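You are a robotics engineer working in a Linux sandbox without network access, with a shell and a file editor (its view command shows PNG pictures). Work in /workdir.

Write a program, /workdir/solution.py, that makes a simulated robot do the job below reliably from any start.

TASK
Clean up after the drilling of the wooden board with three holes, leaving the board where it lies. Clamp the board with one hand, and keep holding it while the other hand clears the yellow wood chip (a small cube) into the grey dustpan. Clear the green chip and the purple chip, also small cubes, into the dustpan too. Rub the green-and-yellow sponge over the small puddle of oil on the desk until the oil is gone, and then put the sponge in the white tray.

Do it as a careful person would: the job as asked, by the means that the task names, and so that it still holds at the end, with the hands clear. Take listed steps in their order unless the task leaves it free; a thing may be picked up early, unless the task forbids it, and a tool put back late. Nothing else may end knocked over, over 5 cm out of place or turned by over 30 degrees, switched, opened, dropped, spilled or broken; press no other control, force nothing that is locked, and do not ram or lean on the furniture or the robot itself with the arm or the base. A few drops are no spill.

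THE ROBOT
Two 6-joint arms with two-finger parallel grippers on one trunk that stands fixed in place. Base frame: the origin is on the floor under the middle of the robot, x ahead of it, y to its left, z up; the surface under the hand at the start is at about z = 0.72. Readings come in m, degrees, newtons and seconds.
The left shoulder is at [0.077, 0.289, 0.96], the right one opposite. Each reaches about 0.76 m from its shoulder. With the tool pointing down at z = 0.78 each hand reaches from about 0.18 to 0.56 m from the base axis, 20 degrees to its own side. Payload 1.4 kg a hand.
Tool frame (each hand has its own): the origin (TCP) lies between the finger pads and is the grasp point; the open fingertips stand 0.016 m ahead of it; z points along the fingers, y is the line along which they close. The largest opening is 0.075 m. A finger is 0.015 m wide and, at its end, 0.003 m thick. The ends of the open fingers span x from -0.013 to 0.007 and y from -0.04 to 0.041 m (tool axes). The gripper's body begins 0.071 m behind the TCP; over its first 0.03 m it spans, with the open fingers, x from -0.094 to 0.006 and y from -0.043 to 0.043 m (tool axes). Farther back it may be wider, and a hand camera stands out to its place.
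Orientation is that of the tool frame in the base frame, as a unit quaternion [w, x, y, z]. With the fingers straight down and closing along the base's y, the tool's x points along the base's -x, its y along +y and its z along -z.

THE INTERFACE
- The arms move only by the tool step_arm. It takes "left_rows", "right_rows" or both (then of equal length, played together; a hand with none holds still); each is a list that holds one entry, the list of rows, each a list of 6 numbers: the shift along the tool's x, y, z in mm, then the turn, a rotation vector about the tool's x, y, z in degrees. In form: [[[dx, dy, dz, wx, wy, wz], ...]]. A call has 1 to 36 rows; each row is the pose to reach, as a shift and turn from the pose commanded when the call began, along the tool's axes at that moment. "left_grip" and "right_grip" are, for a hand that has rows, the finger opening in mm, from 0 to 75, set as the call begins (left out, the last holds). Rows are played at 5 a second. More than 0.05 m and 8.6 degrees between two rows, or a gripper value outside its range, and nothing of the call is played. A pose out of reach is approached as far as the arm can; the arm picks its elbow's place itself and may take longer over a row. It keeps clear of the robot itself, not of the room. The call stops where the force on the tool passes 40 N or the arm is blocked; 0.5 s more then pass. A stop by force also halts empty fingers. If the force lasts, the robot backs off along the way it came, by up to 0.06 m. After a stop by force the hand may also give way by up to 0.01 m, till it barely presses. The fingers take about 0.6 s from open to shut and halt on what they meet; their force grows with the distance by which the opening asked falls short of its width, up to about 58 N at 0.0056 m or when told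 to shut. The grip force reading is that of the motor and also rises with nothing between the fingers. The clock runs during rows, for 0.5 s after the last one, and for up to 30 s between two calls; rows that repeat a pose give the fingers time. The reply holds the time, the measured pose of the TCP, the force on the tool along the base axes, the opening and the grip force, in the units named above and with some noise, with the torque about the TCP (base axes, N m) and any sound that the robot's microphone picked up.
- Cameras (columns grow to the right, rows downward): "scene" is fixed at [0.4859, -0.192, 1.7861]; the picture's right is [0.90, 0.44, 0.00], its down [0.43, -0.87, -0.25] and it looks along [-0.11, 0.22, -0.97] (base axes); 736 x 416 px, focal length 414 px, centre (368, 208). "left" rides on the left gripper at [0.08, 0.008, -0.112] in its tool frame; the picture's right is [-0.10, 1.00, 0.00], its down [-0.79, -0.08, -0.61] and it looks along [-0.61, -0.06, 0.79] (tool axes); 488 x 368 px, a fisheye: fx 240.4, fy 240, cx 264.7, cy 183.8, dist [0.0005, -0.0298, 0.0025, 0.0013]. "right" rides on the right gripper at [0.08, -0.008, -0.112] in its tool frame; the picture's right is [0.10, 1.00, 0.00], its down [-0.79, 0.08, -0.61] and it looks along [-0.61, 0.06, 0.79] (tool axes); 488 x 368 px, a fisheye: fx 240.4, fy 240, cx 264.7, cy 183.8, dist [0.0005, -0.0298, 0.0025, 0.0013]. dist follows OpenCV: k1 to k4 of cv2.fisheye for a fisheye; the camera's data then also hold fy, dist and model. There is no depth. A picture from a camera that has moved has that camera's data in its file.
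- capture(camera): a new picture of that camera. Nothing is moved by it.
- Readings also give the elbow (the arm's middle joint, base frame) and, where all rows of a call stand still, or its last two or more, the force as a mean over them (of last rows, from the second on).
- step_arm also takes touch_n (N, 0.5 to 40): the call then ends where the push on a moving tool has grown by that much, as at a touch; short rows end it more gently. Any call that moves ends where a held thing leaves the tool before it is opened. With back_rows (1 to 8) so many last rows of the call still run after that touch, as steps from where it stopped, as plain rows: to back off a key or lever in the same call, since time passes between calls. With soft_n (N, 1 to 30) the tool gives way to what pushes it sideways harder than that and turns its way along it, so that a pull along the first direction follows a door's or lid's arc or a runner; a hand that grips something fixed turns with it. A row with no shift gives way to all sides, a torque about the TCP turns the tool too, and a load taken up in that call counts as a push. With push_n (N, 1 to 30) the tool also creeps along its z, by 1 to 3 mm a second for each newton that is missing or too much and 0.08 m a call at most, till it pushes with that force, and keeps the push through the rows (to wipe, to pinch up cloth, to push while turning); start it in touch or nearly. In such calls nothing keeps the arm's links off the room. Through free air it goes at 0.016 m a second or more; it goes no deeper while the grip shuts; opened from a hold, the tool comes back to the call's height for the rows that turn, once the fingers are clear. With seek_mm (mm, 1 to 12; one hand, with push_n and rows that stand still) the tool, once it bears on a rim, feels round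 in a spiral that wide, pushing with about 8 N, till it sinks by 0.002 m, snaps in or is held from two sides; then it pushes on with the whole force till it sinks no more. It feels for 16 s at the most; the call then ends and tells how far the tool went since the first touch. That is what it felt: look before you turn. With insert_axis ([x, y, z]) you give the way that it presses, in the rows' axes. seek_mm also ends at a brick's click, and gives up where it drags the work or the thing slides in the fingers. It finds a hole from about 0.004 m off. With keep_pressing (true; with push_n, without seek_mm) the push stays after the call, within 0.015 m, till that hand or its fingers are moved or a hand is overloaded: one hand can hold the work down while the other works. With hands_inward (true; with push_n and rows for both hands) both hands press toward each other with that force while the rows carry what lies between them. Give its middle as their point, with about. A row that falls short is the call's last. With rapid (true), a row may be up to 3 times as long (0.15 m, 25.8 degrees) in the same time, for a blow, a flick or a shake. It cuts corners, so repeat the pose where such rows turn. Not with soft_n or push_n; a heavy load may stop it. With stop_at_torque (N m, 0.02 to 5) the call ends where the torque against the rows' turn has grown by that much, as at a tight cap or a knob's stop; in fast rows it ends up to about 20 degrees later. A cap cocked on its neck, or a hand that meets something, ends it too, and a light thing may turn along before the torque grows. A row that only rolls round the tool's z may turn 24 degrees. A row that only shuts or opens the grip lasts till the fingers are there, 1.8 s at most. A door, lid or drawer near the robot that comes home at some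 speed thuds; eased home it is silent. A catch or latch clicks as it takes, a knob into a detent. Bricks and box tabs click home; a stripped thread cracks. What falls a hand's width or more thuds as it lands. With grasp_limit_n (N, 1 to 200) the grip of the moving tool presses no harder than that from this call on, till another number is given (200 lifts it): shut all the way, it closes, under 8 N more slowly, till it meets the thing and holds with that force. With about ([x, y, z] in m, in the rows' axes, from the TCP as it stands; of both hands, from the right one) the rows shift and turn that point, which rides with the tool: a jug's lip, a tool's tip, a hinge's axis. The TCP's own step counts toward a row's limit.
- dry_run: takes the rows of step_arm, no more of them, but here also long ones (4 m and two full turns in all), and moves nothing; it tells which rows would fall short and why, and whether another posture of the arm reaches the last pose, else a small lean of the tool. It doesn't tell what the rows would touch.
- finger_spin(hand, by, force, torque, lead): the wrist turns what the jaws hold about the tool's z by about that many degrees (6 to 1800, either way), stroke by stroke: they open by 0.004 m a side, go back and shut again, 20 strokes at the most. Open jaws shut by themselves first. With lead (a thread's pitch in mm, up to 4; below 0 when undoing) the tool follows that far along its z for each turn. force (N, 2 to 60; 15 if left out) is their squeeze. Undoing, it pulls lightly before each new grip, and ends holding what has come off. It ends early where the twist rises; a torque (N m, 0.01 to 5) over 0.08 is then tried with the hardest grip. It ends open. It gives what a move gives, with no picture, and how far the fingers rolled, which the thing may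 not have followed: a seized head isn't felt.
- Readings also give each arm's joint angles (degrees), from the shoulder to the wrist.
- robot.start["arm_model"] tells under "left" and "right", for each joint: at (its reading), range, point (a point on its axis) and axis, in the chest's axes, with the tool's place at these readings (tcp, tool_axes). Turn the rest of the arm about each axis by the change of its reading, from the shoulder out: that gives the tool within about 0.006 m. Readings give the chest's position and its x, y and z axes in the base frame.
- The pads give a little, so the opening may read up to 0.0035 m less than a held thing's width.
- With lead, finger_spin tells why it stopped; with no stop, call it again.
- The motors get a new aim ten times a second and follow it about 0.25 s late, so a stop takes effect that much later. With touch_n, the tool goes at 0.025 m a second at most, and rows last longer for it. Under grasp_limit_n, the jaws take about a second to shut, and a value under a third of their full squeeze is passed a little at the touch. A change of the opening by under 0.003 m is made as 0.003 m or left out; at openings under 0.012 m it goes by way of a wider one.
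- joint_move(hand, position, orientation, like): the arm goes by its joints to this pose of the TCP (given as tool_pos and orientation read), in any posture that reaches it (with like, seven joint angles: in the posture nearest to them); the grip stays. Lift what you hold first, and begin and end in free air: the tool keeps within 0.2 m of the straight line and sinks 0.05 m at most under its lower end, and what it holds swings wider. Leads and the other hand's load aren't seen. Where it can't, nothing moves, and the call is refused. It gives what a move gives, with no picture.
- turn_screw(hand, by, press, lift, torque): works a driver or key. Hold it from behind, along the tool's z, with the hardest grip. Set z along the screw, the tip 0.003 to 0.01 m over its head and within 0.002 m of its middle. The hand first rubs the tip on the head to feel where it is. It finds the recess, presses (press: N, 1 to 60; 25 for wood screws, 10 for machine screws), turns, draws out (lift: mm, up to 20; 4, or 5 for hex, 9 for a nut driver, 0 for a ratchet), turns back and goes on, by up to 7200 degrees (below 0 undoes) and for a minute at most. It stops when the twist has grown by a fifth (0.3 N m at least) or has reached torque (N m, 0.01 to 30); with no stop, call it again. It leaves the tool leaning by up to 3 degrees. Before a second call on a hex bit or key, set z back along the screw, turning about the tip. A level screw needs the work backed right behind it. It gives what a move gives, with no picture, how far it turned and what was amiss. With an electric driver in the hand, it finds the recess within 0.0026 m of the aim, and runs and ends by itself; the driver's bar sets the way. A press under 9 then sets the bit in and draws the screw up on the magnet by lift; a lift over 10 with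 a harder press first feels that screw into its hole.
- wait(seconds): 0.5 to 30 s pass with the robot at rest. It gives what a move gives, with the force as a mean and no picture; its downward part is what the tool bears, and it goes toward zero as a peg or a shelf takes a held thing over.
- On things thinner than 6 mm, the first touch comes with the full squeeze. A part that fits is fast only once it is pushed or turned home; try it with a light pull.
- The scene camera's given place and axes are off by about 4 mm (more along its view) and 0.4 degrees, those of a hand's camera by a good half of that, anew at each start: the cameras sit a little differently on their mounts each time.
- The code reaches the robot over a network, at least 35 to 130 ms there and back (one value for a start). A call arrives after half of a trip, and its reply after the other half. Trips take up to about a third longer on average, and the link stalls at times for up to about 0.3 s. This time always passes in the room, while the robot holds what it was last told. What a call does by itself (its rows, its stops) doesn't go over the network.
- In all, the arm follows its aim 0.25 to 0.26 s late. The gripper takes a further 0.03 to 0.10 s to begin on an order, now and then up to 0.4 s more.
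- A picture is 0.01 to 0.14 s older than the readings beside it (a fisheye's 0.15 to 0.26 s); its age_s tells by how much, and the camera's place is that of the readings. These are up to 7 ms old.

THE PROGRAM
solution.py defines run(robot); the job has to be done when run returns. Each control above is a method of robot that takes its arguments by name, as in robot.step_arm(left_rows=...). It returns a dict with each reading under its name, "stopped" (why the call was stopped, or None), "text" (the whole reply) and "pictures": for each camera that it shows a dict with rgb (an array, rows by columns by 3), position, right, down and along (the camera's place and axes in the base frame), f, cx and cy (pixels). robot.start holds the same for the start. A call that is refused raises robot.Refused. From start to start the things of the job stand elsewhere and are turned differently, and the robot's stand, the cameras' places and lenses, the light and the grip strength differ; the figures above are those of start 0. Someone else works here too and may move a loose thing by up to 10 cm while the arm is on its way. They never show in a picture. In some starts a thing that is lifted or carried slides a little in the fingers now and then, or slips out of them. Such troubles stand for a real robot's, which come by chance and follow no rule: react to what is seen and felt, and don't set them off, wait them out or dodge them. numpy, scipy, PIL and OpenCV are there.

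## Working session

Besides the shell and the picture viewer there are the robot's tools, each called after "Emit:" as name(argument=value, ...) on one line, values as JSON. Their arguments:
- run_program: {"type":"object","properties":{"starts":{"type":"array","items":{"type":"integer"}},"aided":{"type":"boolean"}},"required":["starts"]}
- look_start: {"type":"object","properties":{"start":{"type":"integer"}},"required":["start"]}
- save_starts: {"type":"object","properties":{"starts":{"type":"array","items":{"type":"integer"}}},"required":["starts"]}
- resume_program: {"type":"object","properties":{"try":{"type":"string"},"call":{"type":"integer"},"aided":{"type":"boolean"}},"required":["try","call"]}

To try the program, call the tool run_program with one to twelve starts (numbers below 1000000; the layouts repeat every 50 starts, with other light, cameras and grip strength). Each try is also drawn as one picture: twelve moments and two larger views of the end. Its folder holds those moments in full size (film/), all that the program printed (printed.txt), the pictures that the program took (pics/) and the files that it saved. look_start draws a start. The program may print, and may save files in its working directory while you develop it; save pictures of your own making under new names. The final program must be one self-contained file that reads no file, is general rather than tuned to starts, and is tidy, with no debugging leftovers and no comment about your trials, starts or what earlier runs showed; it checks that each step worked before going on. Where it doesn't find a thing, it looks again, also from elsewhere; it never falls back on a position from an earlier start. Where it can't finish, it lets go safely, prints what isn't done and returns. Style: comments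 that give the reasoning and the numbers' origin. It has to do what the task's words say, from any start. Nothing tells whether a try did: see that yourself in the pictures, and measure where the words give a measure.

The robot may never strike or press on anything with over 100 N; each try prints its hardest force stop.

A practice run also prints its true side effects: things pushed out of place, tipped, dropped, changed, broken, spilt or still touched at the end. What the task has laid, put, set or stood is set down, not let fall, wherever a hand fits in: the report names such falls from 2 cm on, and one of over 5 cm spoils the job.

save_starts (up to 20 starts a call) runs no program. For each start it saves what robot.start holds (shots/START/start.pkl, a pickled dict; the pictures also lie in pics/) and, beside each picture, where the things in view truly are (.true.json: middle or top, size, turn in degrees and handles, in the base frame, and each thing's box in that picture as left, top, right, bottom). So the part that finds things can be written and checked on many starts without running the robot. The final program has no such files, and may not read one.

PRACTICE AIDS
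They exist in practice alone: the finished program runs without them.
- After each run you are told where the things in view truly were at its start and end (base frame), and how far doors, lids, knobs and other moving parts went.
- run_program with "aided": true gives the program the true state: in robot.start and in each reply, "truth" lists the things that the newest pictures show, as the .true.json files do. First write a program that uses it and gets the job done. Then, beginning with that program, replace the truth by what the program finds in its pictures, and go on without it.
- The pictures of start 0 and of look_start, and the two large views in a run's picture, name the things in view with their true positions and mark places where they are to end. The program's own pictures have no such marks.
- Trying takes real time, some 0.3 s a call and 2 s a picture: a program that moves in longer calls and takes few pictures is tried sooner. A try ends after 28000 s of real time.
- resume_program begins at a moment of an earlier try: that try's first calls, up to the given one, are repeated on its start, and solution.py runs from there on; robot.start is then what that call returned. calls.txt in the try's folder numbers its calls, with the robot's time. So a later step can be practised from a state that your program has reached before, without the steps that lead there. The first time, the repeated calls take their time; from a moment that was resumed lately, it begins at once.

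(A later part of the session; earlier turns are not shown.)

```bash
cd /workdir; ls; wc -l src/*.py; cat ed.py; cat devsrc/exp_oil.py
```

```text
build.sh
chk.py
dev.py
devsrc
e1.py
ed.py
errs.pkl
exp1.py
exp2.py
exp3.py
exp4.py
exp5.py
exp6.py
exp7.py
exp8.py
hyp.npy
kin0.py
log.txt
m0.txt
m1.txt
mock.py
mont.py
oilcheck.py
oilset.pkl
oiltruth.pkl
oilviews.py
old
pics
runs
shots
solution.py
src
start0
t1.py
t10.py
t11.py
t12.py
t13.py
t14.py
t15.py
t16.py
t17.py
t18.py
t19.py
t2.py
t20.py
t21.py
t22.py
t23.py
t24.py
t25.py
t26.py
t27.py
t28.py
t29.py
t3.py
t30.py
t31.py
t32.py
t33.py
t34.py
t35.py
t36.py
t37.py
t38.py
t39.py
t4.py
t40.py
t41.py
t42.py
t43.py
t44.py
t45.py
t46.py
t47.py
t48.py
t49.py
t5.py
t50.py
t51.py
t52.py
t53.py
t54.py
t55.py
t56.py
t57.py
t6.py
t60.py
t61.py
t62.py
t63.py
t64.py
t65.py
t66.py
t67.py
t68.py
t69.py
t7.py
t70.py
t71.py
t72.py
t73.py
t74.py
t75.py
t76.py
t77.py
t78.py
t79.py
t8.py
t80.py
t81.py
t82.py
t83.py
t84.py
t85.py
t86.py
t87.py
t88.py
t89.py
t9.py
t90.py
t91.py
t92.py
t93.py
t94.py
t95.py
t96.py
t97.py
tab.py
v
    85 src/a_base.py
   110 src/b_arm.py
   435 src/c_vis.py
   420 src/d_plan.py
   152 src/e_act.py
   581 src/f_job.py
   117 src/z_dev.py
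  1900 total
def sub(f,a,b):
    f='/workdir/src/'+{'a':'a_base','b':'b_arm','c':'c_vis','d':'d_plan','e':'e_act','f':'f_job'}[f]+'.py'
    s=open(f).read(); assert s.count(a)==1,(f,a,s.count(a)); open(f,'w').write(s.replace(a,b))
def block(f,a,b,new):
    f='/workdir/src/'+{'a':'a_base','b':'b_arm','c':'c_vis','d':'d_plan','e':'e_act','f':'f_job'}[f]+'.py'
    s=open(f).read(); assert s.count(a)==1,(a,s.count(a)); i=s.index(a); j=s.index(b,i+1) if b else len(s); open(f,'w').write(s[:i]+new+s[j:])


# ---- DEV ONLY: what the hand sees from over the oil
def run(robot):
    job = Job(_Robot(robot))
    job.attempt(job.survey)
    job.attempt(job.sponge_in_hand)
    arm = job.carrier("sponge")
    arm.attend("oil")
    stance = job.placing(arm, "sponge", arm.hold, wipe_spots(job.puddle, job.boxes()))
    out = [_desc(stance.T)]
    for T in (shifted(hover_of(stance), 0.04 * UP), hover_of(stance)):
        job.travel(arm, T)
        v = arm.view()
        for name in ("board", "tray", "pan"):
            f = v.find(name, job.things, job.things[name])
            if f:
                e = (f[1] @ inv(arm.mount) - v.tool)[:3, 3] - (f[0] - job.things[name])[:3]
                out.append(f"{name[0]}{(1000 * e).round().astype(int)}{f[2]:.1f}")
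        out.append("|")
    print(*out)
```

```bash
cd /workdir; cat src/f_job.py
```

```text
# ---------------------------------------------------------------- the job

THINGS = ("board", "pan", "tray", "sponge") + CHIPS              # what others can lie on comes first
LOOKOUTS = ((0.3, 0.1), (0.3, 0.3), (0.44, 0.3), (0.44, 0.1))    # for the left hand; from each it sees 0.3 m round
MIDDLE = np.array([0.45, 0.0])                # of the part of the desk that is worked on
TRIES = 8                                     # for each step
EASY = 4.0                                    # at a lower cost than this, the other hand isn't considered


class Job:
    def __init__(self, robot):
        self.robot = robot
        self.arms = [Arm(robot, hand) for hand in ("left", "right")]
        self.things = {}                      # the places of the things that lie about, as last seen
        self.scene = View(robot.start["pictures"]["scene"], self.balls())
        self.clutter = np.zeros((0, 6))       # boxes round what else lies on the desk
        self.puddle, self.flecks = None, []   # the oil's middle, and from there the points of it that a rub has left
        self.rubs, self.wiped = 0, False
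        self.tried = []                       # poses that the hands have set out for
        self.set_down = []                    # names of the things put on the desk meanwhile
        self.setbacks = 0                     # in the step at hand

    def other(self, arm):
        return self.arms[1 - self.arms.index(arm)]

    def in_the_way(self, arm, balls=None):
        """What an arm has to keep GUARD off, of the other one as it is or as these balls have it: the robot
        goes by the readings, and they mustn't truly touch either."""
        other = self.other(arm)
        balls, off = other.balls() if balls is None else balls, arm.error - other.error
        return np.concatenate([moved_by(balls, off)] + [balls - [0, 0, 0, GUARD]] * bool(np.linalg.norm(off) > GUARD), -2)

    def balls(self):
        return np.vstack([arm.balls() for arm in self.arms])

    def carrier(self, name):
        return next((arm for arm in self.arms if arm.load == name), None)

    def boxes(self, leave_out=None):
        clutter = [box for box in self.clutter if self.puddle is None or np.linalg.norm(box[:2] - self.puddle) > 0.05]    # not its glare
        return FIXED + clutter + boxes_of(self.things, leave_out)

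    def lies_in(self, name, vessel):
        if name not in self.things or vessel not in self.things:
            return False
        at = inv(placed(self.things[vessel])) @ placed(self.things[name])
        if vessel == "pan":                   # its middle over the flat floor
            return np.all(np.abs(at[:2, 3]) < (0.068, 0.1))
        return np.all(np.abs(apply(at, HULL[name])[:, :2]) < (0.082, 0.057))      # all of it within the rim

    # ------------------------------------------------------------ getting about

    def travel(self, arm, T, opening=None):
        """Goes to T; out of a tight place, first some way back as it came."""
        for back, berth in itertools.product((0, 5, 15), (WIDE, NARROW)):
            retreat = [joints(arm, arm.at)] + arm.trail[::-1][:back]
            path = route(arm, retreat[-1], joints(arm, T), arm.tool_balls(opening or 0), self.boxes(), self.in_the_way(arm), berth)
            if path:
                trail = retreat[1:] + [q for a, b in zip(path, path[1:]) for q in between(arm, a, b)]
                arm.trail = []
                arm.follow(frames(arm, trail)[3], opening)
                arm.trail = trail
                return
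        raise Setback(f"the {arm.hand} arm finds no free way")

    def park(self, arm):
        if not arm.load and not arm.clamp and apart(arm.at, arm.rest)[0] > 0.02:
            arm.back_away()
            self.travel(arm, arm.rest)

    def lookout(self, arm, stance):
        """Where to take the first look from: room permitting 40 mm over the hover, since the hand may be that low.
        The picture ends 6 degrees off the fingers' line, so a leaning hand draws back rather than straight up."""
        back = -stance.T[:3, 2] / max(-stance.T[2, 2], 0.5)
        T = shifted(hover_of(stance), np.array([0 * UP] + [rise * way for rise in (0.02, 0.04) for way in (back, UP)]))
        x, _, z = ((stance.T - T)[:, :3, 3] @ stance.T[:3, :3] - EYE).T
        q = joints(arm, T)
        balls = arm_balls(arm, q, arm.tool_balls(stance.opening))
        room = np.minimum(distances(balls[:, :-len(LINKS[0])], self.boxes()).min(1), 0.08)
        tight = np.minimum(crowding(gaps(self.in_the_way(arm)[None], balls)[0]), 9)
        return T[np.argmin(tight + strain(q) - 75 * room + 10 * short_of(0.1 - x / z, 0.3))]

    def beside(self, arm, stance):
        """Where the hand's camera sees what the held sponge hides from the hover: 0.1 m to one side,
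        over the desk, and a little back, since the camera looks ahead."""
        across = stance.T[:3, 1]
        T = shifted(hover_of(stance), np.array([s * 0.1 * across + back * np.cross(UP, across) for back in (0.03, 0) for s in (1, -1)]))
        cost = 20 * np.linalg.norm(T[:, :2, 3] - MIDDLE, axis=1) + [0, 0, 1, 1]
        options = stances(arm, T, cost, arm.opening, self.boxes(), [0 * UP], load_balls(arm.load, arm.hold))
        return options[0].T if options else hover_of(stance)

    # ------------------------------------------------------------ looking

    def survey(self):
        """Parks the free hands and looks from above. Gives the names of the things seen."""
        for arm in self.arms:
            self.park(arm)
        self.scene = View(self.robot.capture(camera="scene")["pictures"]["scene"], self.balls(), desk=self.scene.desk)
        held = [arm.load or arm.clamp and "board" for arm in self.arms]
        hidden = [name for name, place in self.things.items() if sample(self.scene.open, self.scene.project([place[:3]]))[0] < 1]
        seen = [name for name in THINGS if name not in held and self.spot(self.scene, name, name in hidden)]
        self.clutter = self.scene.clutter(self.things)
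        if self.puddle is None:
            self.spot(self.scene, "oil")
        return seen

    def spot(self, view, name, hidden=False):
        """Notes where the view shows the named thing, if it does. If an arm hides its known place, only a plain sight counts."""
        if name == "oil":
            self.puddle = view.oil(self.things)
            return self.puddle is not None
        found = view.find(name, self.things, least=2.0) if hidden else view.find(name, self.things, self.things.get(name))
        if found:
            self.things[name] = found[0]
        return bool(found)

    def locate(self, *names):
        """Makes sure that these things' places are known: from above, or else with the hands' cameras."""
        def missing(name):
            return self.puddle is None if name == "oil" else name not in self.things and not self.carrier(name)

        if any(map(missing, names)):
            self.survey()
        if any(map(missing, names)) and not self.carrier("yellow") and any(arm.clamp for arm in self.arms):
            self.free_hands()                 # the arm on the board may hide them
            self.survey()
        for name in filter(missing, names):
            if not any(self.search(arm, name) for arm in self.arms if not arm.clamp):
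                raise Setback(f"the {name} is nowhere to be seen")

    def search(self, arm, name):
        found = False
        arm.attend(name)
        for x, y in LOOKOUTS:
            try:
                self.travel(arm, pose([x, y * arm.side, 0.88], tool_rot(0)))
            except Setback:
                continue
            found = self.spot(arm.view(), name)
            if found:
                break
        self.park(arm)
        return found

    def sight(self, arm, name, stance, again=False, needed=True):
        """Looks at a thing with the hand's camera, maybe again from nearby, and puts what it is off down
        to the arm's error. Gives the pose in which the hand lies to the thing as the stance has it."""
        view = arm.view()
        read, known = view.tool, self.things[name]
        twist, tilt = arm.sighting if again else (0.0, None)
        if again:
            view.correct(tilt)
        found = view.find(name, self.things, known + [0, 0, 0, twist])
        if found:
            place, true = found[0], found[1] @ inv(arm.mount)
            period = np.radians(SYMMETRY[name])
            off, turned = (place - known)[:3], (place[3] - known[3] + period / 2) % period - period / 2
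            if again and abs(turned - twist) > 0.15:             # from low down, a cube looks alike when turned either way
                turned = min(turned, twist, key=abs)
            if np.linalg.norm(off) > 0.04 or abs(off[2]) > 0.01 or abs(turned) > 0.3:               # beyond both cameras' errors
                self.things[name] = place
                arm.errors[name] = arm.error - off * [1, 1, 0] * 0.015 / max(np.linalg.norm(off), 0.04)     # a little, in case it isn't
                raise Setback(f"the {name} has been moved")
        if found and not (again and np.linalg.norm(off) > 0.015):                                   # two good looks agree within 5 mm
            arm.error = arm.errors[name] = arm.error + true[:3, 3] - read[:3, 3] - off
            twist, tilt = arm.sighting = (turned, true[:3, :3] @ read[:3, :3].T)
        elif needed:
            del self.things[name]
            raise Setback(f"the {arm.hand} hand doesn't see the {name}")
        T = stance.T
        seen = placed(known + [0, 0, 0, twist]) @ inv(placed(known)) @ T
        # A few degrees matter less than reach and room: near their ends, the turn is left out.
        turns = Rotation.from_rotvec(np.outer((1, 0.5, 0), rotvec(tilt.T @ seen[:3, :3] @ T[:3, :3].T))).as_matrix()
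        options = pose(seen[:3, 3], turns @ T[:3, :3])
        q = joints(arm, np.stack([options, shifted(options, stance.way)], 1))
        room = gaps(self.in_the_way(arm)[None], arm_balls(arm, q, arm.tool_balls()).reshape(3, -1, 4))[0]
        cost = [0, 0.3, 1.2] + 6 * short_of(room - GUARD, 0.03) + strain(q).max(1)
        cost[(slack(q).min(1) < 0) | (room < GUARD - 0.003)] = np.inf
        if cost.min() == np.inf:
            raise Setback(f"as the {arm.hand} hand sees the {name}, it can't get there this way")
        return options[cost.argmin()]

    # ------------------------------------------------------------ planning

    def costs(self, options):
        """A stance costs more for each time it has been tried, so that a retry goes about it differently."""
        return np.array([option.cost for option in options]) + sum(0.8 * alike(options, T) for T in self.tried)

    def placing(self, arm, name, hold, spots, other_balls=None):
        options = placings(arm, name, hold, spots, self.boxes(name)) if len(spots) else []
        if not options:
            return Stance(np.inf)
        cost = self.costs(options) + crowding(gaps(self.in_the_way(arm, other_balls)[None], bulk(options))[0])
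        return options[cost.argmin()]._replace(cost=cost.min())

    def pairing(self, arm, picks, partners):
        return self.costs(picks)[:, None] + self.costs(partners) + crowding(gaps(bulk(picks), self.in_the_way(arm, bulk(partners))))

    def plan(self, arm, name, goals, partners=None):
        """The best way for an arm to take a thing to each of goals(arm), which are sets of spots, while
        the other arm is in one of the partner stances, or where it is now. Gives cost, grasp and partner."""
        arm.attend(name)
        if partners is None:
            partners = [Stance(0, self.other(arm).at, balls=self.other(arm).balls())]
        picks = grasps(arm, name, self.things[name], self.boxes(name))
        best = (np.inf, None, None)
        if not picks or not partners:
            return best
        total = self.pairing(arm, picks, partners)
        goals = goals(arm)
        for _ in range(25):
            i, j = np.unravel_index(total.argmin(), total.shape)
            if total[i, j] >= best[0] - 0.3:
                break
            pick, partner = picks[i], partners[j]
            hold = hold_of(name, self.things[name], pick.T)
            puts = [pick._replace(cost=0)]
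            if pick.draw is None:
                puts = [self.placing(arm, name, hold, spots, partner.balls) for spots in goals]
            cost = total[i, j] + sum(put.cost for put in puts)
            if cost < best[0]:
                park, there, on = joints(arm, np.array([arm.rest, hover_of(pick), hover_of(puts[0])]))
                empty, other = hand_balls(arm, pick.opening), self.in_the_way(arm, partner.balls)
                if (route(arm, park, there, empty, self.boxes(), other)
                        and route(arm, there, on, np.vstack([empty, load_balls(name, hold)]), self.boxes(name), other)):
                    best = (cost, pick, partner)
            total[np.ix_(alike(picks, pick.T), alike(partners, partner.T))] = np.inf
        return best

    def choose(self, name, vessel, goals, partners=((None, 0),)):
        """The arm, grasp and partner stance with which to take a thing; first the arm on its vessel's side.
        partners lists the kinds of partner stances, each with what it costs to resort to them."""
        best = (np.inf, None, None, None)
        near, far = self.arms if self.things[vessel][1] > 0 else self.arms[::-1]
        for arm, (kind, extra) in itertools.product((near, far), partners):
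            if best[0] > EASY + extra + self.handover(arm, name):
                cost, pick, partner = self.plan(arm, name, goals, kind and self.clamp_options(self.other(arm), kind))
                if arm is far and pick and pick.draw is not None:          # that takes it away from the vessel
                    cost += 6
                best = min(best, (cost + extra, arm, pick, partner), key=lambda entry: entry[0])
        if best[1] is None:
            raise Setback(f"no hand has a way to take the {name} to the {vessel}")
        return best[1:]

    def handover(self, arm, name):
        """The cost of the hands' changing over at the board, as they must if the one far from the pan takes
        the yellow chip. One hand should hold it throughout, so this is kept for when all else has failed."""
        return max(25 - 5 * self.setbacks, 0) if name == "yellow" and arm.side * self.things["pan"][1] < 0 else 0

    def relay_spots(self, arm, name, taker, extra=0.0):
        """Places where the arm could put a thing on the desk for the taker to have it again. They cost
        what that would; for the yellow chip, with the taker's other hand on the board."""
        boxes, holder = self.boxes(name), self.other(taker)
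        partners = [Stance(0, holder.rest, balls=arm_balls(holder, joints(holder, holder.rest), holder.tool_balls()))]
        if name == "yellow":
            partners = clamps(holder, self.things["board"], boxes, self.boxes("board"))[:300:4]
        spots = []
        for x, y, cost in desk_spots(name, self.scene, self.things, self.puddle):
< truncated lines 261-279 >
...  """What the sponge is still to be taken to; the same for either arm."""
        oil = [] if self.wiped or self.puddle is None else [wipe_spots(self.puddle, self.boxes("sponge"))]
        return oil + [tray_spots(self.things["tray"])]

    def clamp_options(self, arm, kind):
        """The stances of a kind in which this arm could hold the board; one that it is in saves letting go."""
        arm.attend("board")
        options = kind(arm, self.things["board"], self.boxes(), self.boxes("board"))
        if arm.clamp:
            return [arm.clamp._replace(cost=0, balls=arm.balls())] + [option._replace(cost=option.cost + 6) for option in options]
        tight = np.minimum(crowding(gaps(self.in_the_way(arm)[None], bulk(options))[0]), 5) if options else []
        return [option._replace(cost=option.cost + extra) for option, extra in zip(options, tight)]

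    # ------------------------------------------------------------ taking and putting

    def approach(self, arm, name, stance):
        """Goes to the stance, steered by a look from above and another from halfway down from the hover."""
        self.tried.append(stance.T)
        arm.attend(name)
        arm.spread = stance.opening
        self.travel(arm, self.lookout(arm, stance), arm.spread)
        arm.hover = shifted(self.sight(arm, name, stance), stance.way)
        arm.settle(arm.hover, 0.004)
        arm.settle(shifted(arm.hover, -0.5 * stance.way), 0.004)
        # If the second look fails twice at this stance, the view is to blame, and the first one has to do.
        needed = sum(alike([stance], T)[0] for T in self.tried) < 2
        for look in range(1 if name in CHIPS else 3):            # the open fingers clear the wider things by 6 mm only
            T = self.sight(arm, name, stance, again=True, needed=needed and not look)
            arm.hover, halfway = shifted(T, stance.way), shifted(T, 0.5 * stance.way)
            centred = abs((inv(halfway) @ arm.at)[1, 3]) < 0.002
            arm.settle(halfway, 0.004 if centred or name in CHIPS else 0.002)
            if centred:
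                break
        arm.settle(T)
        if apart(arm.at, T)[0] > 0.007:       # half of the room that the open fingers leave on either side
            raise Setback(f"the {arm.hand} hand doesn't get to the {name}")

    def clamp(self, arm, stance):
        """Takes hold of the board. If the other hand has it, that one lets go only afterwards, room permitting."""
        other = self.other(arm)
        if not (arm.clamp and arm.clamp.T is stance.T):
            self.unclamp(arm)
            if gaps(self.in_the_way(arm)[None], stance.balls[None])[0, 0] < GUARD + 0.01:
                self.unclamp(other)
            self.approach(arm, "board", stance)
            above = arm.at
            if stance.shut:
                arm.grip(0, 20)
                missed = not arm.holds() or abs(arm.opening - stance.shut) > 0.006
            else:
                arm.bear_down(9)
                missed = apart(above, arm.at)[0] > 0.015         # beside the wood, it would sink by 25 mm or more
            if missed:
                raise Setback(f"the {arm.hand} hand has missed the board")
            arm.clamp, arm.seat = stance, arm.reading
        self.unclamp(other)

    def unclamp(self, arm):
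        if arm.clamp:
            arm.grip(arm.spread)
            arm.clamp = None
            self.park(arm)

    def check_grips(self):
        reply = self.robot.wait(seconds=0.5)
        for arm in self.arms:
            arm.read(reply)
            if (arm.load or arm.clamp) and not arm.holds():
                raise Setback(f"the {arm.hand} hand has lost the {arm.load or 'board'}")

    def take(self, arm, name, stance):
        self.approach(arm, name, stance)
        self.check_grips()
        arm.grip(stance.shut, 30)
        if name in CHIPS and 0.033 < arm.opening < 0.0405:       # neither by two faces (30 mm) nor by two edges (42 mm)
            raise Setback(f"the {name} chip sits askew in the {arm.hand} hand")
        arm.load, arm.hold = name, hold_of(name, self.things.pop(name), stance.T)
        if not arm.holds():
            raise Setback(f"the {arm.hand} hand has missed the {name}")
        arm.back_away()

    def draw_near(self, arm, name, stance):
        self.approach(arm, name, stance)
        arm.grip(stance.shut, 20)
        arm.follow(line(arm.at, shifted(stance.draw @ arm.at, 0.003 * UP), 0.006))
        arm.hover = shifted(arm.at, HOVER * UP)
        arm.grip(arm.spread)
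        del self.things[name]

    def put(self, arm, spots, vessel=None):
        """Sets the load down at the best of the spots, and looks where it lies."""
        name = arm.load
        arm.attend(vessel)
        stance = self.placing(arm, name, arm.hold, spots)
        if stance.cost == np.inf:
            raise Setback(f"the {arm.hand} hand has no way to set the {name} down")
        self.tried.append(stance.T)
        at = stance.T @ arm.hold
        height = surface(self.things, name, at[:2, 3])
        T, doubt = stance.T, 0.008
        if height == DESK:                    # nothing to steer by, and the height is the less sure
            self.travel(arm, hover_of(stance))
            doubt = 0.02
        elif height == DESK + TRAY_FLOOR:
            self.travel(arm, self.beside(arm, stance))
            T = self.sight(arm, "tray", stance)
            self.travel(arm, shifted(T, stance.way))
            error = arm.error                 # from here the sponge hides too much to steer by, but a move would show
            self.sight(arm, "tray", stance, again=True, needed=False)
            arm.error = error
        else:
            self.travel(arm, hover_of(stance))
            T = self.sight(arm, "pan", stance)
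        arm.hover = shifted(T, stance.way)
        arm.settle(arm.hover, 0.004)
        arm.lower(T, doubt)
        self.check_grips()
        arm.grip(arm.spread if height == DESK else stance.opening)
        arm.load, self.things[name] = None, np.r_[at[:2, 3], height, np.arctan2(at[1, 0], at[0, 0])]
        if height == DESK:
            self.set_down.append(name)
        arm.back_away()
        found = arm.view().find(name, self.things, self.things[name])
        there = found and np.linalg.norm(found[0][:2] - self.things[name][:2]) < 0.035
        if name not in self.survey() and not there:
            del self.things[name]
            self.locate(name)

    # ------------------------------------------------------------ wiping

    def rub(self, arm, stance, aside):
        """Lets the sponge sink onto the desk by a light push, then rubs at that height, round a point that lies
        aside from the stance. Under a lasting push it would sink to the fingertips and drag."""
        heading = np.arctan2(-stance.T[0, 1], stance.T[1, 1])
        berth = max(MARGIN - 0.005 * self.rubs, 0.005)           # nearer to other things only while oil is left
        shifts = strokes(heading, carried(stance.T, arm.tool_balls()), self.boxes(), aside, berth)
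        self.travel(arm, shifted(hover_of(stance), shifts[0]))
        arm.hover = hover_of(stance)
        arm.lower(shifted(stance.T, shifts[0]), 0.02)
        arm.follow(shifted(arm.at, shifts[1:] - shifts[0]))
        arm.hover = shifted(arm.at, stance.way)
        arm.back_away()

    def oil_left(self, arm, stance):
        """Takes the sponge out of the scene camera's way, and gives the points of oil that this sees. The edge of
        the arm's shadow may look the same, but it moves: what shows has to show again with the hand elsewhere."""
        far, angle = grid((0.13, 0.17, 0.21), YAWS)
        T = shifted(hover_of(stance), far[:, None] * turn(2, angle)[..., 0])
        cost = 10 * np.linalg.norm(T[:, :2, 3] - MIDDLE, axis=1)             # over the desk, in case it slips
        options = stances(arm, T, cost, arm.opening, self.boxes(), [0 * UP], load_balls("sponge", arm.hold))
        aside = [option.T for option in options if not self.scene.hides(option.balls, self.puddle)]

        def look():
            self.travel(arm, next((T for T in aside if apart(T, arm.at)[0] > 0.1), arm.rest))
            self.survey()
            return self.scene.stains(self.things, self.puddle)

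        points = look()
        if len(points):
            points = points[np.linalg.norm(points[:, None] - look(), axis=2).min(1, initial=np.inf) < 0.002]
        return points

    # ------------------------------------------------------------ the steps

    def clear(self, name):
        """Brings a chip into the pan, the yellow one with the board held. Drawing it near and a relay take a round each."""
        def goals(arm):
            return [self.chip_spots(arm, name)]

        for _ in range(4):
            self.locate("pan", name, *["board"] * (name == "yellow"))
            if self.lies_in(name, "pan"):
                return
            arm = self.carrier(name)
            if arm is None and name == "yellow":
                # A pinch holds the board best; pressing on it leaves the other hand more room.
                arm, _, partner = self.choose(name, "pan", goals, ((clamps, 0), (presses, max(12 - 4 * self.setbacks, 0))))
                self.clamp(self.other(arm), partner)
                pick = self.plan(arm, name, goals)[1]            # anew, for the clamp as it has turned out
                if pick is None:
                    raise Setback("the hand on the board is in the way")
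                self.take(arm, name, pick)
            elif arm is None:
                arm, pick, _ = self.choose(name, "pan", goals)
                if pick.draw is not None:
                    self.draw_near(arm, name, pick)
                    continue
                self.take(arm, name, pick)
            elif name == "yellow" and not self.other(arm).clamp:
                self.put(arm, self.relay_spots(arm, name, arm))          # the board has got away: begin again
                continue
            self.put(arm, self.chip_spots(arm, name), "pan")
        if not self.lies_in(name, "pan"):
            raise Setback(f"the {name} chip isn't in the pan")

    def tip_over(self, name):
        options = []
        for arm in self.arms:
            arm.attend(name)
            options += [(arm, stance) for stance in topplings(arm, name, self.things[name], self.boxes(name))]
        if not options:
            raise Setback(f"no hand gets to the {name}")
        arm, stance = options[self.costs([stance for _, stance in options]).argmin()]
        self.draw_near(arm, name, stance)

    def locate_sponge(self):
        """Finds the sponge and the tray. After a setback the sponge may stand on an edge; then it is laid flat."""
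        if self.setbacks and not self.carrier("sponge"):
            finds = {name: self.scene.find(name, self.things, least=2.0) for name in ("sponge", *STANDING)}
            name = max(finds, key=lambda name: finds[name][2] if finds[name] else 0)
            self.things = {other: place for other, place in self.things.items() if other not in STANDING}
            if name in STANDING:
                self.things.pop("sponge", None)
                self.things[name] = finds[name][0]
                self.clutter = self.scene.clutter(self.things)
                self.tip_over(name)
        self.locate("sponge", "tray")

    def sponge_in_hand(self):
        """The arm that holds the sponge, after taking it if need be."""
        for _ in range(4):
            self.locate_sponge()
            if self.carrier("sponge"):
                return self.carrier("sponge")
            arm, pick, _ = self.choose("sponge", "tray", self.sponge_spots)
            (self.take if pick.draw is None else self.draw_near)(arm, "sponge", pick)
        raise Setback("the sponge can't be taken across its width")

    def wipe(self):
        """Rubs until no oil shows; twice at least, for drops that are too fine to be seen."""
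        while not self.wiped and self.rubs < TRIES:
            self.locate("oil")
            arm = self.sponge_in_hand()
            arm.attend("oil")
            stance = self.placing(arm, "sponge", arm.hold, wipe_spots(self.puddle, self.boxes()))
            if stance.cost == np.inf:
                raise Setback(f"the {arm.hand} hand has no way to get the sponge to the oil")
            self.rub(arm, stance, max(self.flecks, key=np.linalg.norm, default=(0, 0)))
            self.rubs += 1
            self.flecks = self.oil_left(arm, stance) - self.puddle
            self.wiped = self.rubs >= 2 and len(self.flecks) == 0

    def stow_sponge(self):
        self.locate_sponge()
        if not self.lies_in("sponge", "tray"):
            self.put(self.sponge_in_hand(), tray_spots(self.things["tray"]), "tray")
        if not self.lies_in("sponge", "tray"):
            raise Setback("the sponge isn't in the tray")

    def free_hands(self):
        """Sets down whatever is still carried, lets go of the board and parks."""
        for arm in self.arms:
            if arm.load:
                self.put(arm, self.relay_spots(arm, arm.load, arm))
        for arm in self.arms:
            self.unclamp(arm)
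            self.park(arm)

    def recover(self):
        """After a setback: empty fingers open, the hands back away, and the desk is looked at anew."""
        reply = self.robot.wait(seconds=0.5)
        for arm in self.arms:
            arm.read(reply)
            if not ((arm.load or arm.clamp) and arm.holds()):
                arm.load = arm.clamp = None
                if arm.hover is not None:
                    arm.grip(arm.spread)
            if not arm.clamp:
                arm.back_away()
        self.survey()

    def attempt(self, step, *args):
        told = set()
        for self.setbacks in range(TRIES):
            try:
                if self.setbacks:
                    self.recover()
                return step(*args)
            except (Setback, self.robot.Refused) as why:
                if str(why) not in told:
                    print("Setback:", why)
                told.add(str(why))

    def undone(self):
        left = [f"the {name} chip isn't in the dustpan" for name in CHIPS if not self.lies_in(name, "pan")]
        return left + ["the oil isn't wiped up"] * (not self.wiped) + ["the sponge isn't in the tray"] * (not self.lies_in("sponge", "tray"))

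    def run(self):
        self.attempt(self.survey)
        for _ in range(2):                    # the second round mends what the last look shows to be amiss
            for name in CHIPS:
                self.attempt(self.clear, name)
                self.attempt(self.free_hands)
            for step in (self.wipe, self.stow_sponge, self.free_hands):
                self.attempt(step)
            if not self.undone():
                print("The job is done.")
                return
        print("Not done:", "; ".join(self.undone()) + ".")


def run(robot):
    Job(robot).run()
```

```bash
cd /workdir; cat src/a_base.py src/e_act.py; grep -n "def strokes" -A32 src/d_plan.py; grep -n "def wipe_spots" -A22 src/d_plan.py
```

```text
"""Cleans up after the drilling: three chips go into the dustpan, the yellow one while the other hand clamps
the board; then the oil is rubbed off with the sponge, and the sponge is put in the tray.

The scene camera finds the things by colour and outline. Each way of taking, holding and putting them gets a
cost for its risk, and the cheapest is carried out, steered by the hand's own camera. After a setback
(a thing moved, missed or lost) the desk is looked at anew and the step is planned again.
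Lengths are in m, and poses are 4 by 4 matrices in the base frame.
"""
import collections
import itertools

import cv2
import numpy as np
from scipy.spatial.transform import Rotation

# ---------------------------------------------------------------- geometry

DESK = 0.72                                   # height of the desk top
UP = np.array([0.0, 0.0, 1.0])


def turn(axis, angle):
    """Rotation matrices about axis 0, 1 or 2; the angle may be an array."""
    angle = np.asarray(angle, float)
    i, j = (axis + 1) % 3, (axis + 2) % 3
    R = np.zeros(angle.shape + (3, 3))
    R[..., axis, axis] = 1
    R[..., i, i] = R[..., j, j] = np.cos(angle)
    R[..., j, i] = np.sin(angle)
    R[..., i, j] = -np.sin(angle)
    return R


def pose(p, R):
    p = np.asarray(p, float)
    T = np.zeros(np.broadcast_shapes(p.shape[:-1], R.shape[:-2]) + (4, 4))
    T[..., :3, :3], T[..., :3, 3], T[..., 3, 3] = R, p, 1
    return T


def inv(T):
    return pose(-T[:3, :3].T @ T[:3, 3], T[:3, :3].T)


def apply(T, points):
    return np.asarray(points, float) @ T[:3, :3].T + T[:3, 3]


def shifted(T, by):
    return pose(T[..., :3, 3] + by, T[..., :3, :3])


def rotvec(R):
    return Rotation.from_matrix(R).as_rotvec()


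def apart(A, B):
    """Distance (m) and angle (degrees) between two poses."""
    return np.linalg.norm(A[:3, 3] - B[:3, 3]), np.degrees(np.linalg.norm(rotvec(A[:3, :3].T @ B[:3, :3])))


def line(A, B, step=0.01, turn_step=3.0):
    """Poses on the straight way from A to B, without A."""
    distance, angle = apart(A, B)
    n = max(1, int(np.ceil(max(distance / step, angle / turn_step))))
    s = np.arange(1, n + 1)[:, None] / n
    R = A[:3, :3] @ Rotation.from_rotvec(s * rotvec(A[:3, :3].T @ B[:3, :3])).as_matrix()
    return list(pose(A[:3, 3] + s * (B[:3, 3] - A[:3, 3]), R))


def tool_rot(heading, lean=0.0, cant=0.0):
    """Tool orientation (degrees). All zero: fingers down, camera on the robot's side. lean tips
    the fingers towards the heading, which lowers the camera; cant tips the line of closing."""
    heading, lean, cant = np.radians(heading), np.radians(lean), np.radians(cant)
    return turn(2, heading) @ turn(0, cant) @ turn(1, -lean) @ np.diag([-1.0, 1.0, -1.0])


def placed(place):
    """A thing's place is (x, y, height of its foot, yaw in radians)."""
    return pose(place[:3], turn(2, place[3]))


def grid(*axes):
    """All combinations of the given values, one array for each axis."""
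    return np.array(list(itertools.product(*axes)), float).T


# ---------------------------------------------------------------- moving an arm

class Setback(Exception):
    """A step didn't work out; the text tells how."""


class Arm:
    """Its poses are given as the scene camera has things. The readings differ from that by up to 45 mm, which
    near the end of the reach decides; so the whole arm is taken to be shifted by what its own camera shows."""

    def __init__(self, robot, hand):
        self.robot, self.hand, self.side = robot, hand, 1 if hand == "left" else -1
        self.read(robot.start)
        self.error, self.errors = np.zeros(3), {}                # that shift: as taken now, and as last seen at each thing
        self.sighting = None                  # of its last look: how far the thing was turned, and the hand's true tilt
        self.lead = np.zeros(6)               # by how much the joints' commands are ahead of their readings
        mount = inv(self.at) @ camera_pose(robot.start["pictures"][hand])
        view = View(robot.start["pictures"][hand], mount=mount, opening=self.opening)
        self.desk = view.desk                 # its colour to this camera
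        self.aside = -view.finger_offset(mount, self.opening)    # the camera sits up to 5 mm beside its given place
        self.mount = shifted(mount, self.aside)
        self.load, self.hold = None, None     # the thing in the fingers, and its pose in the tool's frame
        self.clamp, self.seat = None, None    # the stance in which it holds the board, and the reading there
        self.spread = self.opening            # the opening with which it came to the last thing
        self.hover = None                     # where to back away to, while the hand is down at a thing
        self.trail = []                       # the joint angles by which it has come here

    @property
    def at(self):
        return shifted(self.reading, self.error)

    @property
    def foot(self):
        return self.error + [0.06, 0.3 * self.side, 0.96]

    @property
    def rest(self):
        """A pose out of the scene camera's way."""
        return pose(self.foot + [0.21, 0.17 * self.side, 0.02], tool_rot(20 * self.side))

    def read(self, reply):
        w, x, y, z = reply[self.hand + "_orientation"]
        self.reading = pose(reply[self.hand + "_tool_pos"], Rotation.from_quat([x, y, z, w]).as_matrix())
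        self.opening, self.squeeze = reply[self.hand + "_opening"], reply[self.hand + "_finger_force"]

    def attend(self, name):
        """Reckons with the error last seen at this thing. Part of it changes with the posture, so for
        a new thing it is the mean so far, with one more of none."""
        if self.hover is None:
            self.error = self.errors.get(name, sum(self.errors.values(), np.zeros(3)) / (len(self.errors) + 1))

    def holds(self):
        """Whether the fingers still have what they took. The sponge pushes back with about 6 N;
        a chip is 30 to 42 mm across, and the board 14 mm at its thinnest."""
        if self.load == "sponge":
            return self.squeeze > 2
        if self.clamp and not self.clamp.shut:                   # pressing, they would sink if the board got away
            return apart(self.reading, self.seat)[0] < 0.006
        return (0.02 < self.opening < 0.046 if self.load else self.opening > 0.008) and self.squeeze > 3

    def tool_balls(self, opening=0.0):
        balls = hand_balls(self, max(opening, self.opening))
        return np.vstack([balls, load_balls(self.load, self.hold)]) if self.load else balls

    def balls(self):
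        return arm_balls(self, joints(self, self.at), self.tool_balls())

    def step(self, rows, opening=None, **options):
        """One call of step_arm. Tells why the robot stopped, if it did."""
        if opening is not None:
            options[self.hand + "_grip"] = opening * 1000
        reply = self.robot.step_arm(**{self.hand + "_rows": [np.round(rows, 3).tolist()]}, **options)
        self.read(reply)
        if reply["stopped"]:
            self.lead = np.zeros(6)
        return reply["stopped"]

    def run_through(self, aims, opening=None):
        """Commands these poses, the first of which is the present command."""
        steps = inv(aims[0]) @ aims[1:]
        return self.step(np.c_[steps[:, :3, 3] * 1000, np.degrees(rotvec(steps[:, :3, :3]))], opening)

    def play(self, poses, opening, gain):
        """Takes the reading through the poses. Each joint is commanded ahead by its friction; that lead
        changes sides within 0.2 degrees of turning back, and the gain is the share of that change which is made."""
        q = joints(self, np.array([self.at, *poses]))
        ahead = self.lead
        aims = [frames(self, q[0] + ahead)[3]]
        for T, before, now in zip(poses, q, q[1:]):
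            lag = friction(self, T)
            self.lead = np.clip(self.lead + lag * np.degrees(now - before) / 0.1, -lag, lag)
            aims += line(aims[-1], frames(self, now + ahead + gain * (self.lead - ahead))[3], 0.048, 8.4)    # a row's limits
        aims = np.array(aims + aims[-1:])     # the last one twice, to be at rest for a picture
        for i in range(0, len(aims) - 1, 24):                    # 24 rows turn by less than half a turn
            stopped = self.run_through(aims[i:i + 25], opening)
            if stopped or apart(aims[i:i + 25][-1], self.at)[0] > 0.04:
                return stopped or "it fell short"
        return None

    def follow(self, poses, opening=None, gain=1.0):
        for _ in range(5):
            stopped = self.play(poses, opening, gain)
            if self.load and not self.holds():
                raise Setback(f"the {self.hand} hand has lost the {self.load}")
            if not stopped:
                return
            if "left the tool" not in stopped:                   # the soft sponge sets that stop off while it is held
                break
            nearest = np.argmin([apart(T, self.at)[0] for T in poses])
            poses = poses[min(nearest + 1, len(poses) - 1):]
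        raise Setback(f"the {self.hand} arm was stopped: {stopped}")

    def settle(self, T, within=0.002):
        """Goes straight to T, the slower the nearer it has to get, and takes up what is left if that is more than wanted.
        The gain falls, since too little lead is made good by the next step, whereas too much swings to and fro."""
        before = np.inf
        for leeway, gain in zip(np.maximum(within, (0.002, 0.003, 0.004, 0.005)), (1, 0.85, 0.7, 0.7)):
            distance, angle = apart(self.at, T)
            if distance > max(0.8 * before, 0.007):              # it bears on something; more would only press harder
                return
            if distance > leeway or angle > 500 * leeway:
                self.follow(line(self.at, T, min(3 * within, 0.012)), gain=gain)
            before = distance

    def lower(self, T, doubt):
        """Sets the load down at T, whose height may be off by doubt: from there it sinks by up to 3 mm
        a row till the load bears. Unlike a stop at a touch, this isn't fooled by friction."""
        self.settle(shifted(T, doubt * UP), 0.004)
        self.step(np.zeros((round(2 * doubt / 0.003) + 4, 6)), push_n=2, insert_axis=(-self.at[2, :3]).tolist())

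    def bear_down(self, force):
        """Presses straight down until the next move. A command that just lies deeper won't do for that:
        the wrist is eight times as soft as the arm, and the hand would skid sideways."""
        q = joints(self, self.at)
        aims = q + self.lead + np.linspace(0, 1, 8)[[*range(8), 7, 7], None] * push_lead(self, q, force)
        if not self.run_through(frames(self, aims)[3]):
            self.lead = aims[-1] - joints(self, self.at)

    def grip(self, opening, force=200):
        self.step(np.zeros((1, 6)), opening, grasp_limit_n=force)

    def back_away(self):
        if self.hover is not None:
            hover, self.hover = self.hover, None
            self.settle(hover, 0.012)

    def view(self):
        picture = self.robot.capture(camera=self.hand)["pictures"][self.hand]
        load = carried(self.at, load_balls(self.load, self.hold)) if self.load else ()
        return View(picture, load, self.error + self.at[:3, :3] @ self.aside, self.mount, self.opening, self.desk)
386:def strokes(heading, balls, boxes, aside=(0, 0), berth=MARGIN):
387-    """The shifts that rub a sponge over the desk: five times to and fro across the hand's heading, while it draws
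388-    back by 50 mm. Pushed ahead, the leaning hand would jam like chalk on a slate. The soft wrist swallows about
389-    15 mm of each 42. They are cut short where the balls would come nearer to something than berth."""
390-    angle = np.arange(61) * np.pi / 6
391-    wanted = np.c_[np.linspace(0.025, -0.025, 61), 0.042 * np.sin(angle), 0 * angle] @ turn(2, heading).T + [*aside, 0]
392-    shares = np.linspace(1, 0, 11)
393-    fits = distances(moved_by(balls, (shares[:, None, None] * wanted)[:, :, None]), boxes[1:]).min(-1) > berth
394-    fits[-1] = True
395-    return wanted * shares[fits.argmax(0), None]
396-
397-
398-def wipe_spots(middle, boxes):
399-    """The sponge on the oil, turned any way; cheaper where the strokes have more room."""
400-    spots = []
401-    for yaw in YAWS:
402-        balls = load_balls("sponge", placed([*middle, DESK, yaw]))
403-        there, anywhere = (np.linalg.norm(strokes(yaw, balls, b), axis=1).sum() for b in (boxes, FIXED))
404-        spots.append([*middle, DESK, yaw, 10 * (1 - there / anywhere)])
405-    return np.array(spots)
406-
407-
408-def alike(options, T):
409-    """Which of the stances lie within 15 mm and 12 degrees of T."""
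410-    poses = np.array([option.T for option in options])
411-    cosine = ((poses[:, :3, :3] * T[:3, :3]).sum((1, 2)) - 1) / 2
412-    return (np.linalg.norm(poses[:, :3, 3] - T[:3, 3], axis=1) < 0.015) & (cosine > np.cos(np.radians(12)))
413-
414-
415-def bulk(options):
416-    return np.array([option.balls for option in options])
417-
418-
398:def wipe_spots(middle, boxes):
399-    """The sponge on the oil, turned any way; cheaper where the strokes have more room."""
400-    spots = []
401-    for yaw in YAWS:
402-        balls = load_balls("sponge", placed([*middle, DESK, yaw]))
403-        there, anywhere = (np.linalg.norm(strokes(yaw, balls, b), axis=1).sum() for b in (boxes, FIXED))
404-        spots.append([*middle, DESK, yaw, 10 * (1 - there / anywhere)])
405-    return np.array(spots)
406-
407-
408-def alike(options, T):
409-    """Which of the stances lie within 15 mm and 12 degrees of T."""
410-    poses = np.array([option.T for option in options])
411-    cosine = ((poses[:, :3, :3] * T[:3, :3]).sum((1, 2)) - 1) / 2
412-    return (np.linalg.norm(poses[:, :3, 3] - T[:3, 3], axis=1) < 0.015) & (cosine > np.cos(np.radians(12)))
413-
414-
415-def bulk(options):
416-    return np.array([option.balls for option in options])
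417-
418-
419-def hover_of(stance):
420-    return shifted(stance.T, stance.way)
```

```bash
cd /workdir; grep -n "    def find" -A62 src/c_vis.py; cat src/z_dev.py | head -120
```

```text
324:    def find(self, name, things, expected=None, least=0.0):
325-        """Looks for a thing: all over the picture, or round the place where it is expected.
326-        Gives its place, the camera's true pose and a rating, or None. A find rates up to 2.5, a little more
327-        where expected, and has to rate least."""
328-        anchor = np.array(PATCH[name][0])
329-        self.covered = "yellow" not in things or things["yellow"][2] == DESK + BOARD[2]
330-        found = []
331-
332-        def judge(score, place, shift, trust=0.0):
333-            if score > 0.45:
334-                share, place, camera = self.fit(name, place, shift)
335-                # A hand may see a thing beside what it is known to lie on.
336-                afloat = abs(place[2] - surface(things, name, place[:2])) > 0.01 and not (trust and self.tool is not None)
337-                # A corner of the sponge has the colours of two of the chips: neither may lie where the other is known to.
338-                pairs = [(things[other], place) if name in CHIPS else (place, things[other])
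339-                         for other in ALIKE.get(name, ()) if other in things]
340-                mixed_up = any(np.all(np.abs(apply(inv(placed(sponge)), chip[:3])) < (0.05, 0.035, 1)) for sponge, chip in pairs)
341-                astray = expected is not None and np.linalg.norm(place[:2] - expected[:2]) > 0.15    # it is moved by 0.1 m at most
342-                if share > 0.45 and not (afloat or mixed_up or astray):
343-                    in_view = sample(self.open, self.edge_samples(name, place, camera)[1]).mean()
344-                    found.append((place, camera, score + share + 0.5 * in_view + trust))
345-
346-        if expected is not None:
347-            judge(*self.match(name, [expected + [0, 0, 0, a] for a in np.radians([-8, -4, 0, 4, 8])], self.doubt), trust=0.25)
348-        if not found or found[0][2] < 2.35:
349-            for uv in self.patches(name):
350-                z = surface(things, name, self.on_plane(uv, DESK + BOARD[2] + anchor[2]))
351-                if z != DESK + BOARD[2]:
352-                    z = surface(things, name, self.on_plane(uv, DESK + anchor[2]))
353-                middle = self.on_plane(uv, z + anchor[2])
354-                yaws = np.radians(np.arange(0, SYMMETRY[name], 6))
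355-                guesses = [np.r_[(middle - turn(2, yaw) @ anchor)[:2], z, yaw] for yaw in yaws]
356-                span = {"pan": 0.04, "tray": 0.025}.get(name, 0.012) * self.f[0] / np.linalg.norm(middle - self.T[:3, 3])
357-                judge(*self.match(name, guesses, span))
358-        if name == "sponge" and not found:
359-            return self.find("foam", things, expected, least=1.9)
360-        return max((entry for entry in found if entry[2] >= least), key=lambda entry: entry[2], default=None)
361-
362-    def bare(self, things):
363-        """The pixels of the desk that neither an arm nor a known thing covers."""
364-        parts = contours((self.wood() & (self.light > -0.5)) * self.open, 7)      # the floor is brown too, but darker
365-        largest = max(map(cv2.contourArea, parts), default=0)
366-        mask = np.ones(self.open.shape, np.uint8)
367-        if largest:
368-            cv2.fillConvexPoly(mask, cv2.convexHull(np.vstack([c for c in parts if cv2.contourArea(c) > largest / 10])), 0)
369-        for name, place in things.items():
370-            for V in [HULL[name]] + [corners(sx, sy, 0, top) + [x, y, 0] for x, y, sx, sy, top in BOXES[name]]:
371-                V = apply(placed(place), V + 0.007 * np.sign(V - V.mean(0)))
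372-                cv2.fillConvexPoly(mask, cv2.convexHull(self.project(V).round().astype(np.int32)), 1)
373-        return (self.open > 0) & (mask == 0)
374-
375-    def wood(self):
376-        return (np.abs(self.red - 0.08) < 0.25) & (self.blue > -0.8) & ~self.pale & (self.light > -1)
377-
378-    def on_desk(self, contour):
379-        return self.on_plane(contour[:, 0], DESK)[:, :2].astype(np.float32)
380-
381-    def oil(self, things):
382-        """The middle of the puddle, or None. Oil takes a third of the blue out of the wood's colour,
383-        and a glare may cover all of it but a thin rim. Shade and the light thrown by yellow things
384-        look much the same, but only oil has a sharp rim with dry wood round most of it."""
385-        bare = self.bare(things)
386-        size = 0.05 * self.f[0] / (self.T[2, 3] - DESK)


# ---- DEV ONLY: logging wrappers
import time as _time
_LOG = open("log.txt", "w", buffering=1)
_print = print


def note(*a):
    _print(*a, file=_LOG)


def print(*a):
    _print(*a)
    note("##", *a)


def _pl(p):
    return "(%.3f %.3f %.3f %.0f)" % (*p[:3], np.degrees(p[3]))


def _desc(T):
    R = T[:3, :3]; y = R[:, 1]; h = np.degrees(np.arctan2(-y[0], y[1])); M = turn(2, -np.radians(h)) @ R
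    return "%s h%+.0f l%.0f c%.0f" % (T[:3, 3].round(3), h, np.degrees(np.arctan2(M[0, 2], -M[2, 2])), np.degrees(np.arcsin(y[2])))


class _Robot:
    def __init__(self, robot):
        self.r, self.start, self.Refused, self.n, self.last = robot, robot.start, robot.Refused, 0, robot.start

    def __getattr__(self, name):
        def call(**k):
            self.n += 1
            out = getattr(self.r, name)(**k)
            if name != "capture":
                self.last = out
            else:
                note(f"  [{self.n}] capture {k['camera']}")
            return out
        return call


def _wrap(cls, name, after=None, before=None):
    f = getattr(cls, name)

    def g(self, *a, **k):
        if before:
            before(self, *a, **k)
        t = _time.process_time()
        out = f(self, *a, **k)
        self._dt = _time.process_time() - t
        if after:
            after(self, out, *a, **k)
        return out
    setattr(cls, name, g)


def _line(arm, n, e, out, o=()):
    r, h = arm.robot.last, arm.hand
    note(f"  [{arm.robot.n}] {r['clock']:.1f} {h[0]} n{n} at {np.round(arm.at[:3, 3], 3)} {e} "
         f"F {np.round(r[h + '_wrist_force'], 0)} o {arm.opening * 1000:.1f} g {arm.squeeze} {[k for k in o if k != 'insert_axis'] or ''} {(out or '')[:60]}")
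    if "out of reach" in r["text"] or out and "left the tool" not in out:
        note("TEXT", " | ".join(l for l in r["text"].split("\n") if "reach" in l or "stop" in l or h + "_joint" in l or "sound" in l)[:400])
    for l in r["text"].split("\n"):
        if "sound" in l or "heard" in l:
            note("SOUND", l)


def _play(arm, out, poses, opening, gain):
    _line(arm, len(poses), f"e {((arm.at - poses[-1])[:3, 3] * 1000).round(1)} {apart(arm.at, poses[-1])[1]:.1f}", out)


def _step(arm, out, rows, opening=None, **o):
    if o:
        _line(arm, len(rows), "", out, o)


def _find(view, out, name, things, expected=None, least=0):
    if view.tool is not None:
        if out is None:
            note("sight", name, "NONE", getattr(view, "_share", None))
        elif expected is not None:
            d = out[0] - expected; per = SYMMETRY[name]
            note("sight", name, (d[:3] * 1000).round(1), "%.1f" % ((np.degrees(d[3]) + per / 2) % per - per / 2), "dz %.1f" % ((out[1] @ inv(view.T) @ view.tool - view.tool)[2, 3] * 1000),
                 "tilt", np.degrees(rotvec(out[1][:3, :3] @ view.T[:3, :3].T)).round(1)[:2], "share %.2f" % view._share)


_wrap(Arm, "play", _play)
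_wrap(Arm, "step", _step)
_wrap(Arm, "bear_down", lambda arm, out, f: _line(arm, 0, "BEAR lead %s" % np.degrees(arm.lead).round(1), None))
_wrap(Job, "draw_near", lambda j, out, arm, name, st: note("DRAWN", name, st.draw[:3, 3].round(3)))
_wrap(View, "fit", lambda v, out, *a: setattr(v, "_share", out[0]))
_wrap(View, "find", _find)
_wrap(Job, "survey", lambda j, out: note("survey", " ".join(k[:3] + _pl(v) for k, v in j.things.items()), "unseen", set(THINGS) - set(out), "oil", j.puddle, "clutter", len(j.clutter)))
_wrap(Job, "plan", lambda j, out, arm, name, *a: note("plan", arm.hand, name, "%.1f" % out[0], "%.1fs" % j._dt, out[1] and ("pick %.1f %s" % (out[1].cost, _desc(out[1].T))),
      out[2] and "partner %.1f %s gap %.0f" % (out[2].cost, _desc(out[2].T), 1000 * gaps(out[1].balls[None], out[2].balls[None])[0, 0])))
_route = route


def route(*a):
    t = _time.process_time()
    out = _route(*a)
    if len(a) == 7 and (out is None or _time.process_time() - t > 1):
        note("route", a[0].hand, a[6], out and len(out), "%.1fs" % (_time.process_time() - t))
    return out


_wrap(Job, "approach", lambda j, out, arm, name, st: note("arrived", name, "error", (1000 * arm.error).round()))
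_wrap(Job, "put", None, lambda j, arm, *a: note("put", arm.hand, arm.load))
_wrap(Job, "oil_left", lambda j, out, *a: note("oil", len(out), "open %.2f" % sample(j.scene.bare(j.things).astype(np.float32), j.scene.project(np.c_[j.puddle + 0.04 * turn(2, YAWS)[:, :2, 0], 0 * YAWS + DESK])).mean(), len(out) and ((out.min(0) - j.puddle).round(3), (out.max(0) - j.puddle).round(3))))


def run(robot):
    Job(_Robot(robot)).run()


_wrap(Job, "recover", None, lambda j: note("RECOVER", j.setbacks))
```

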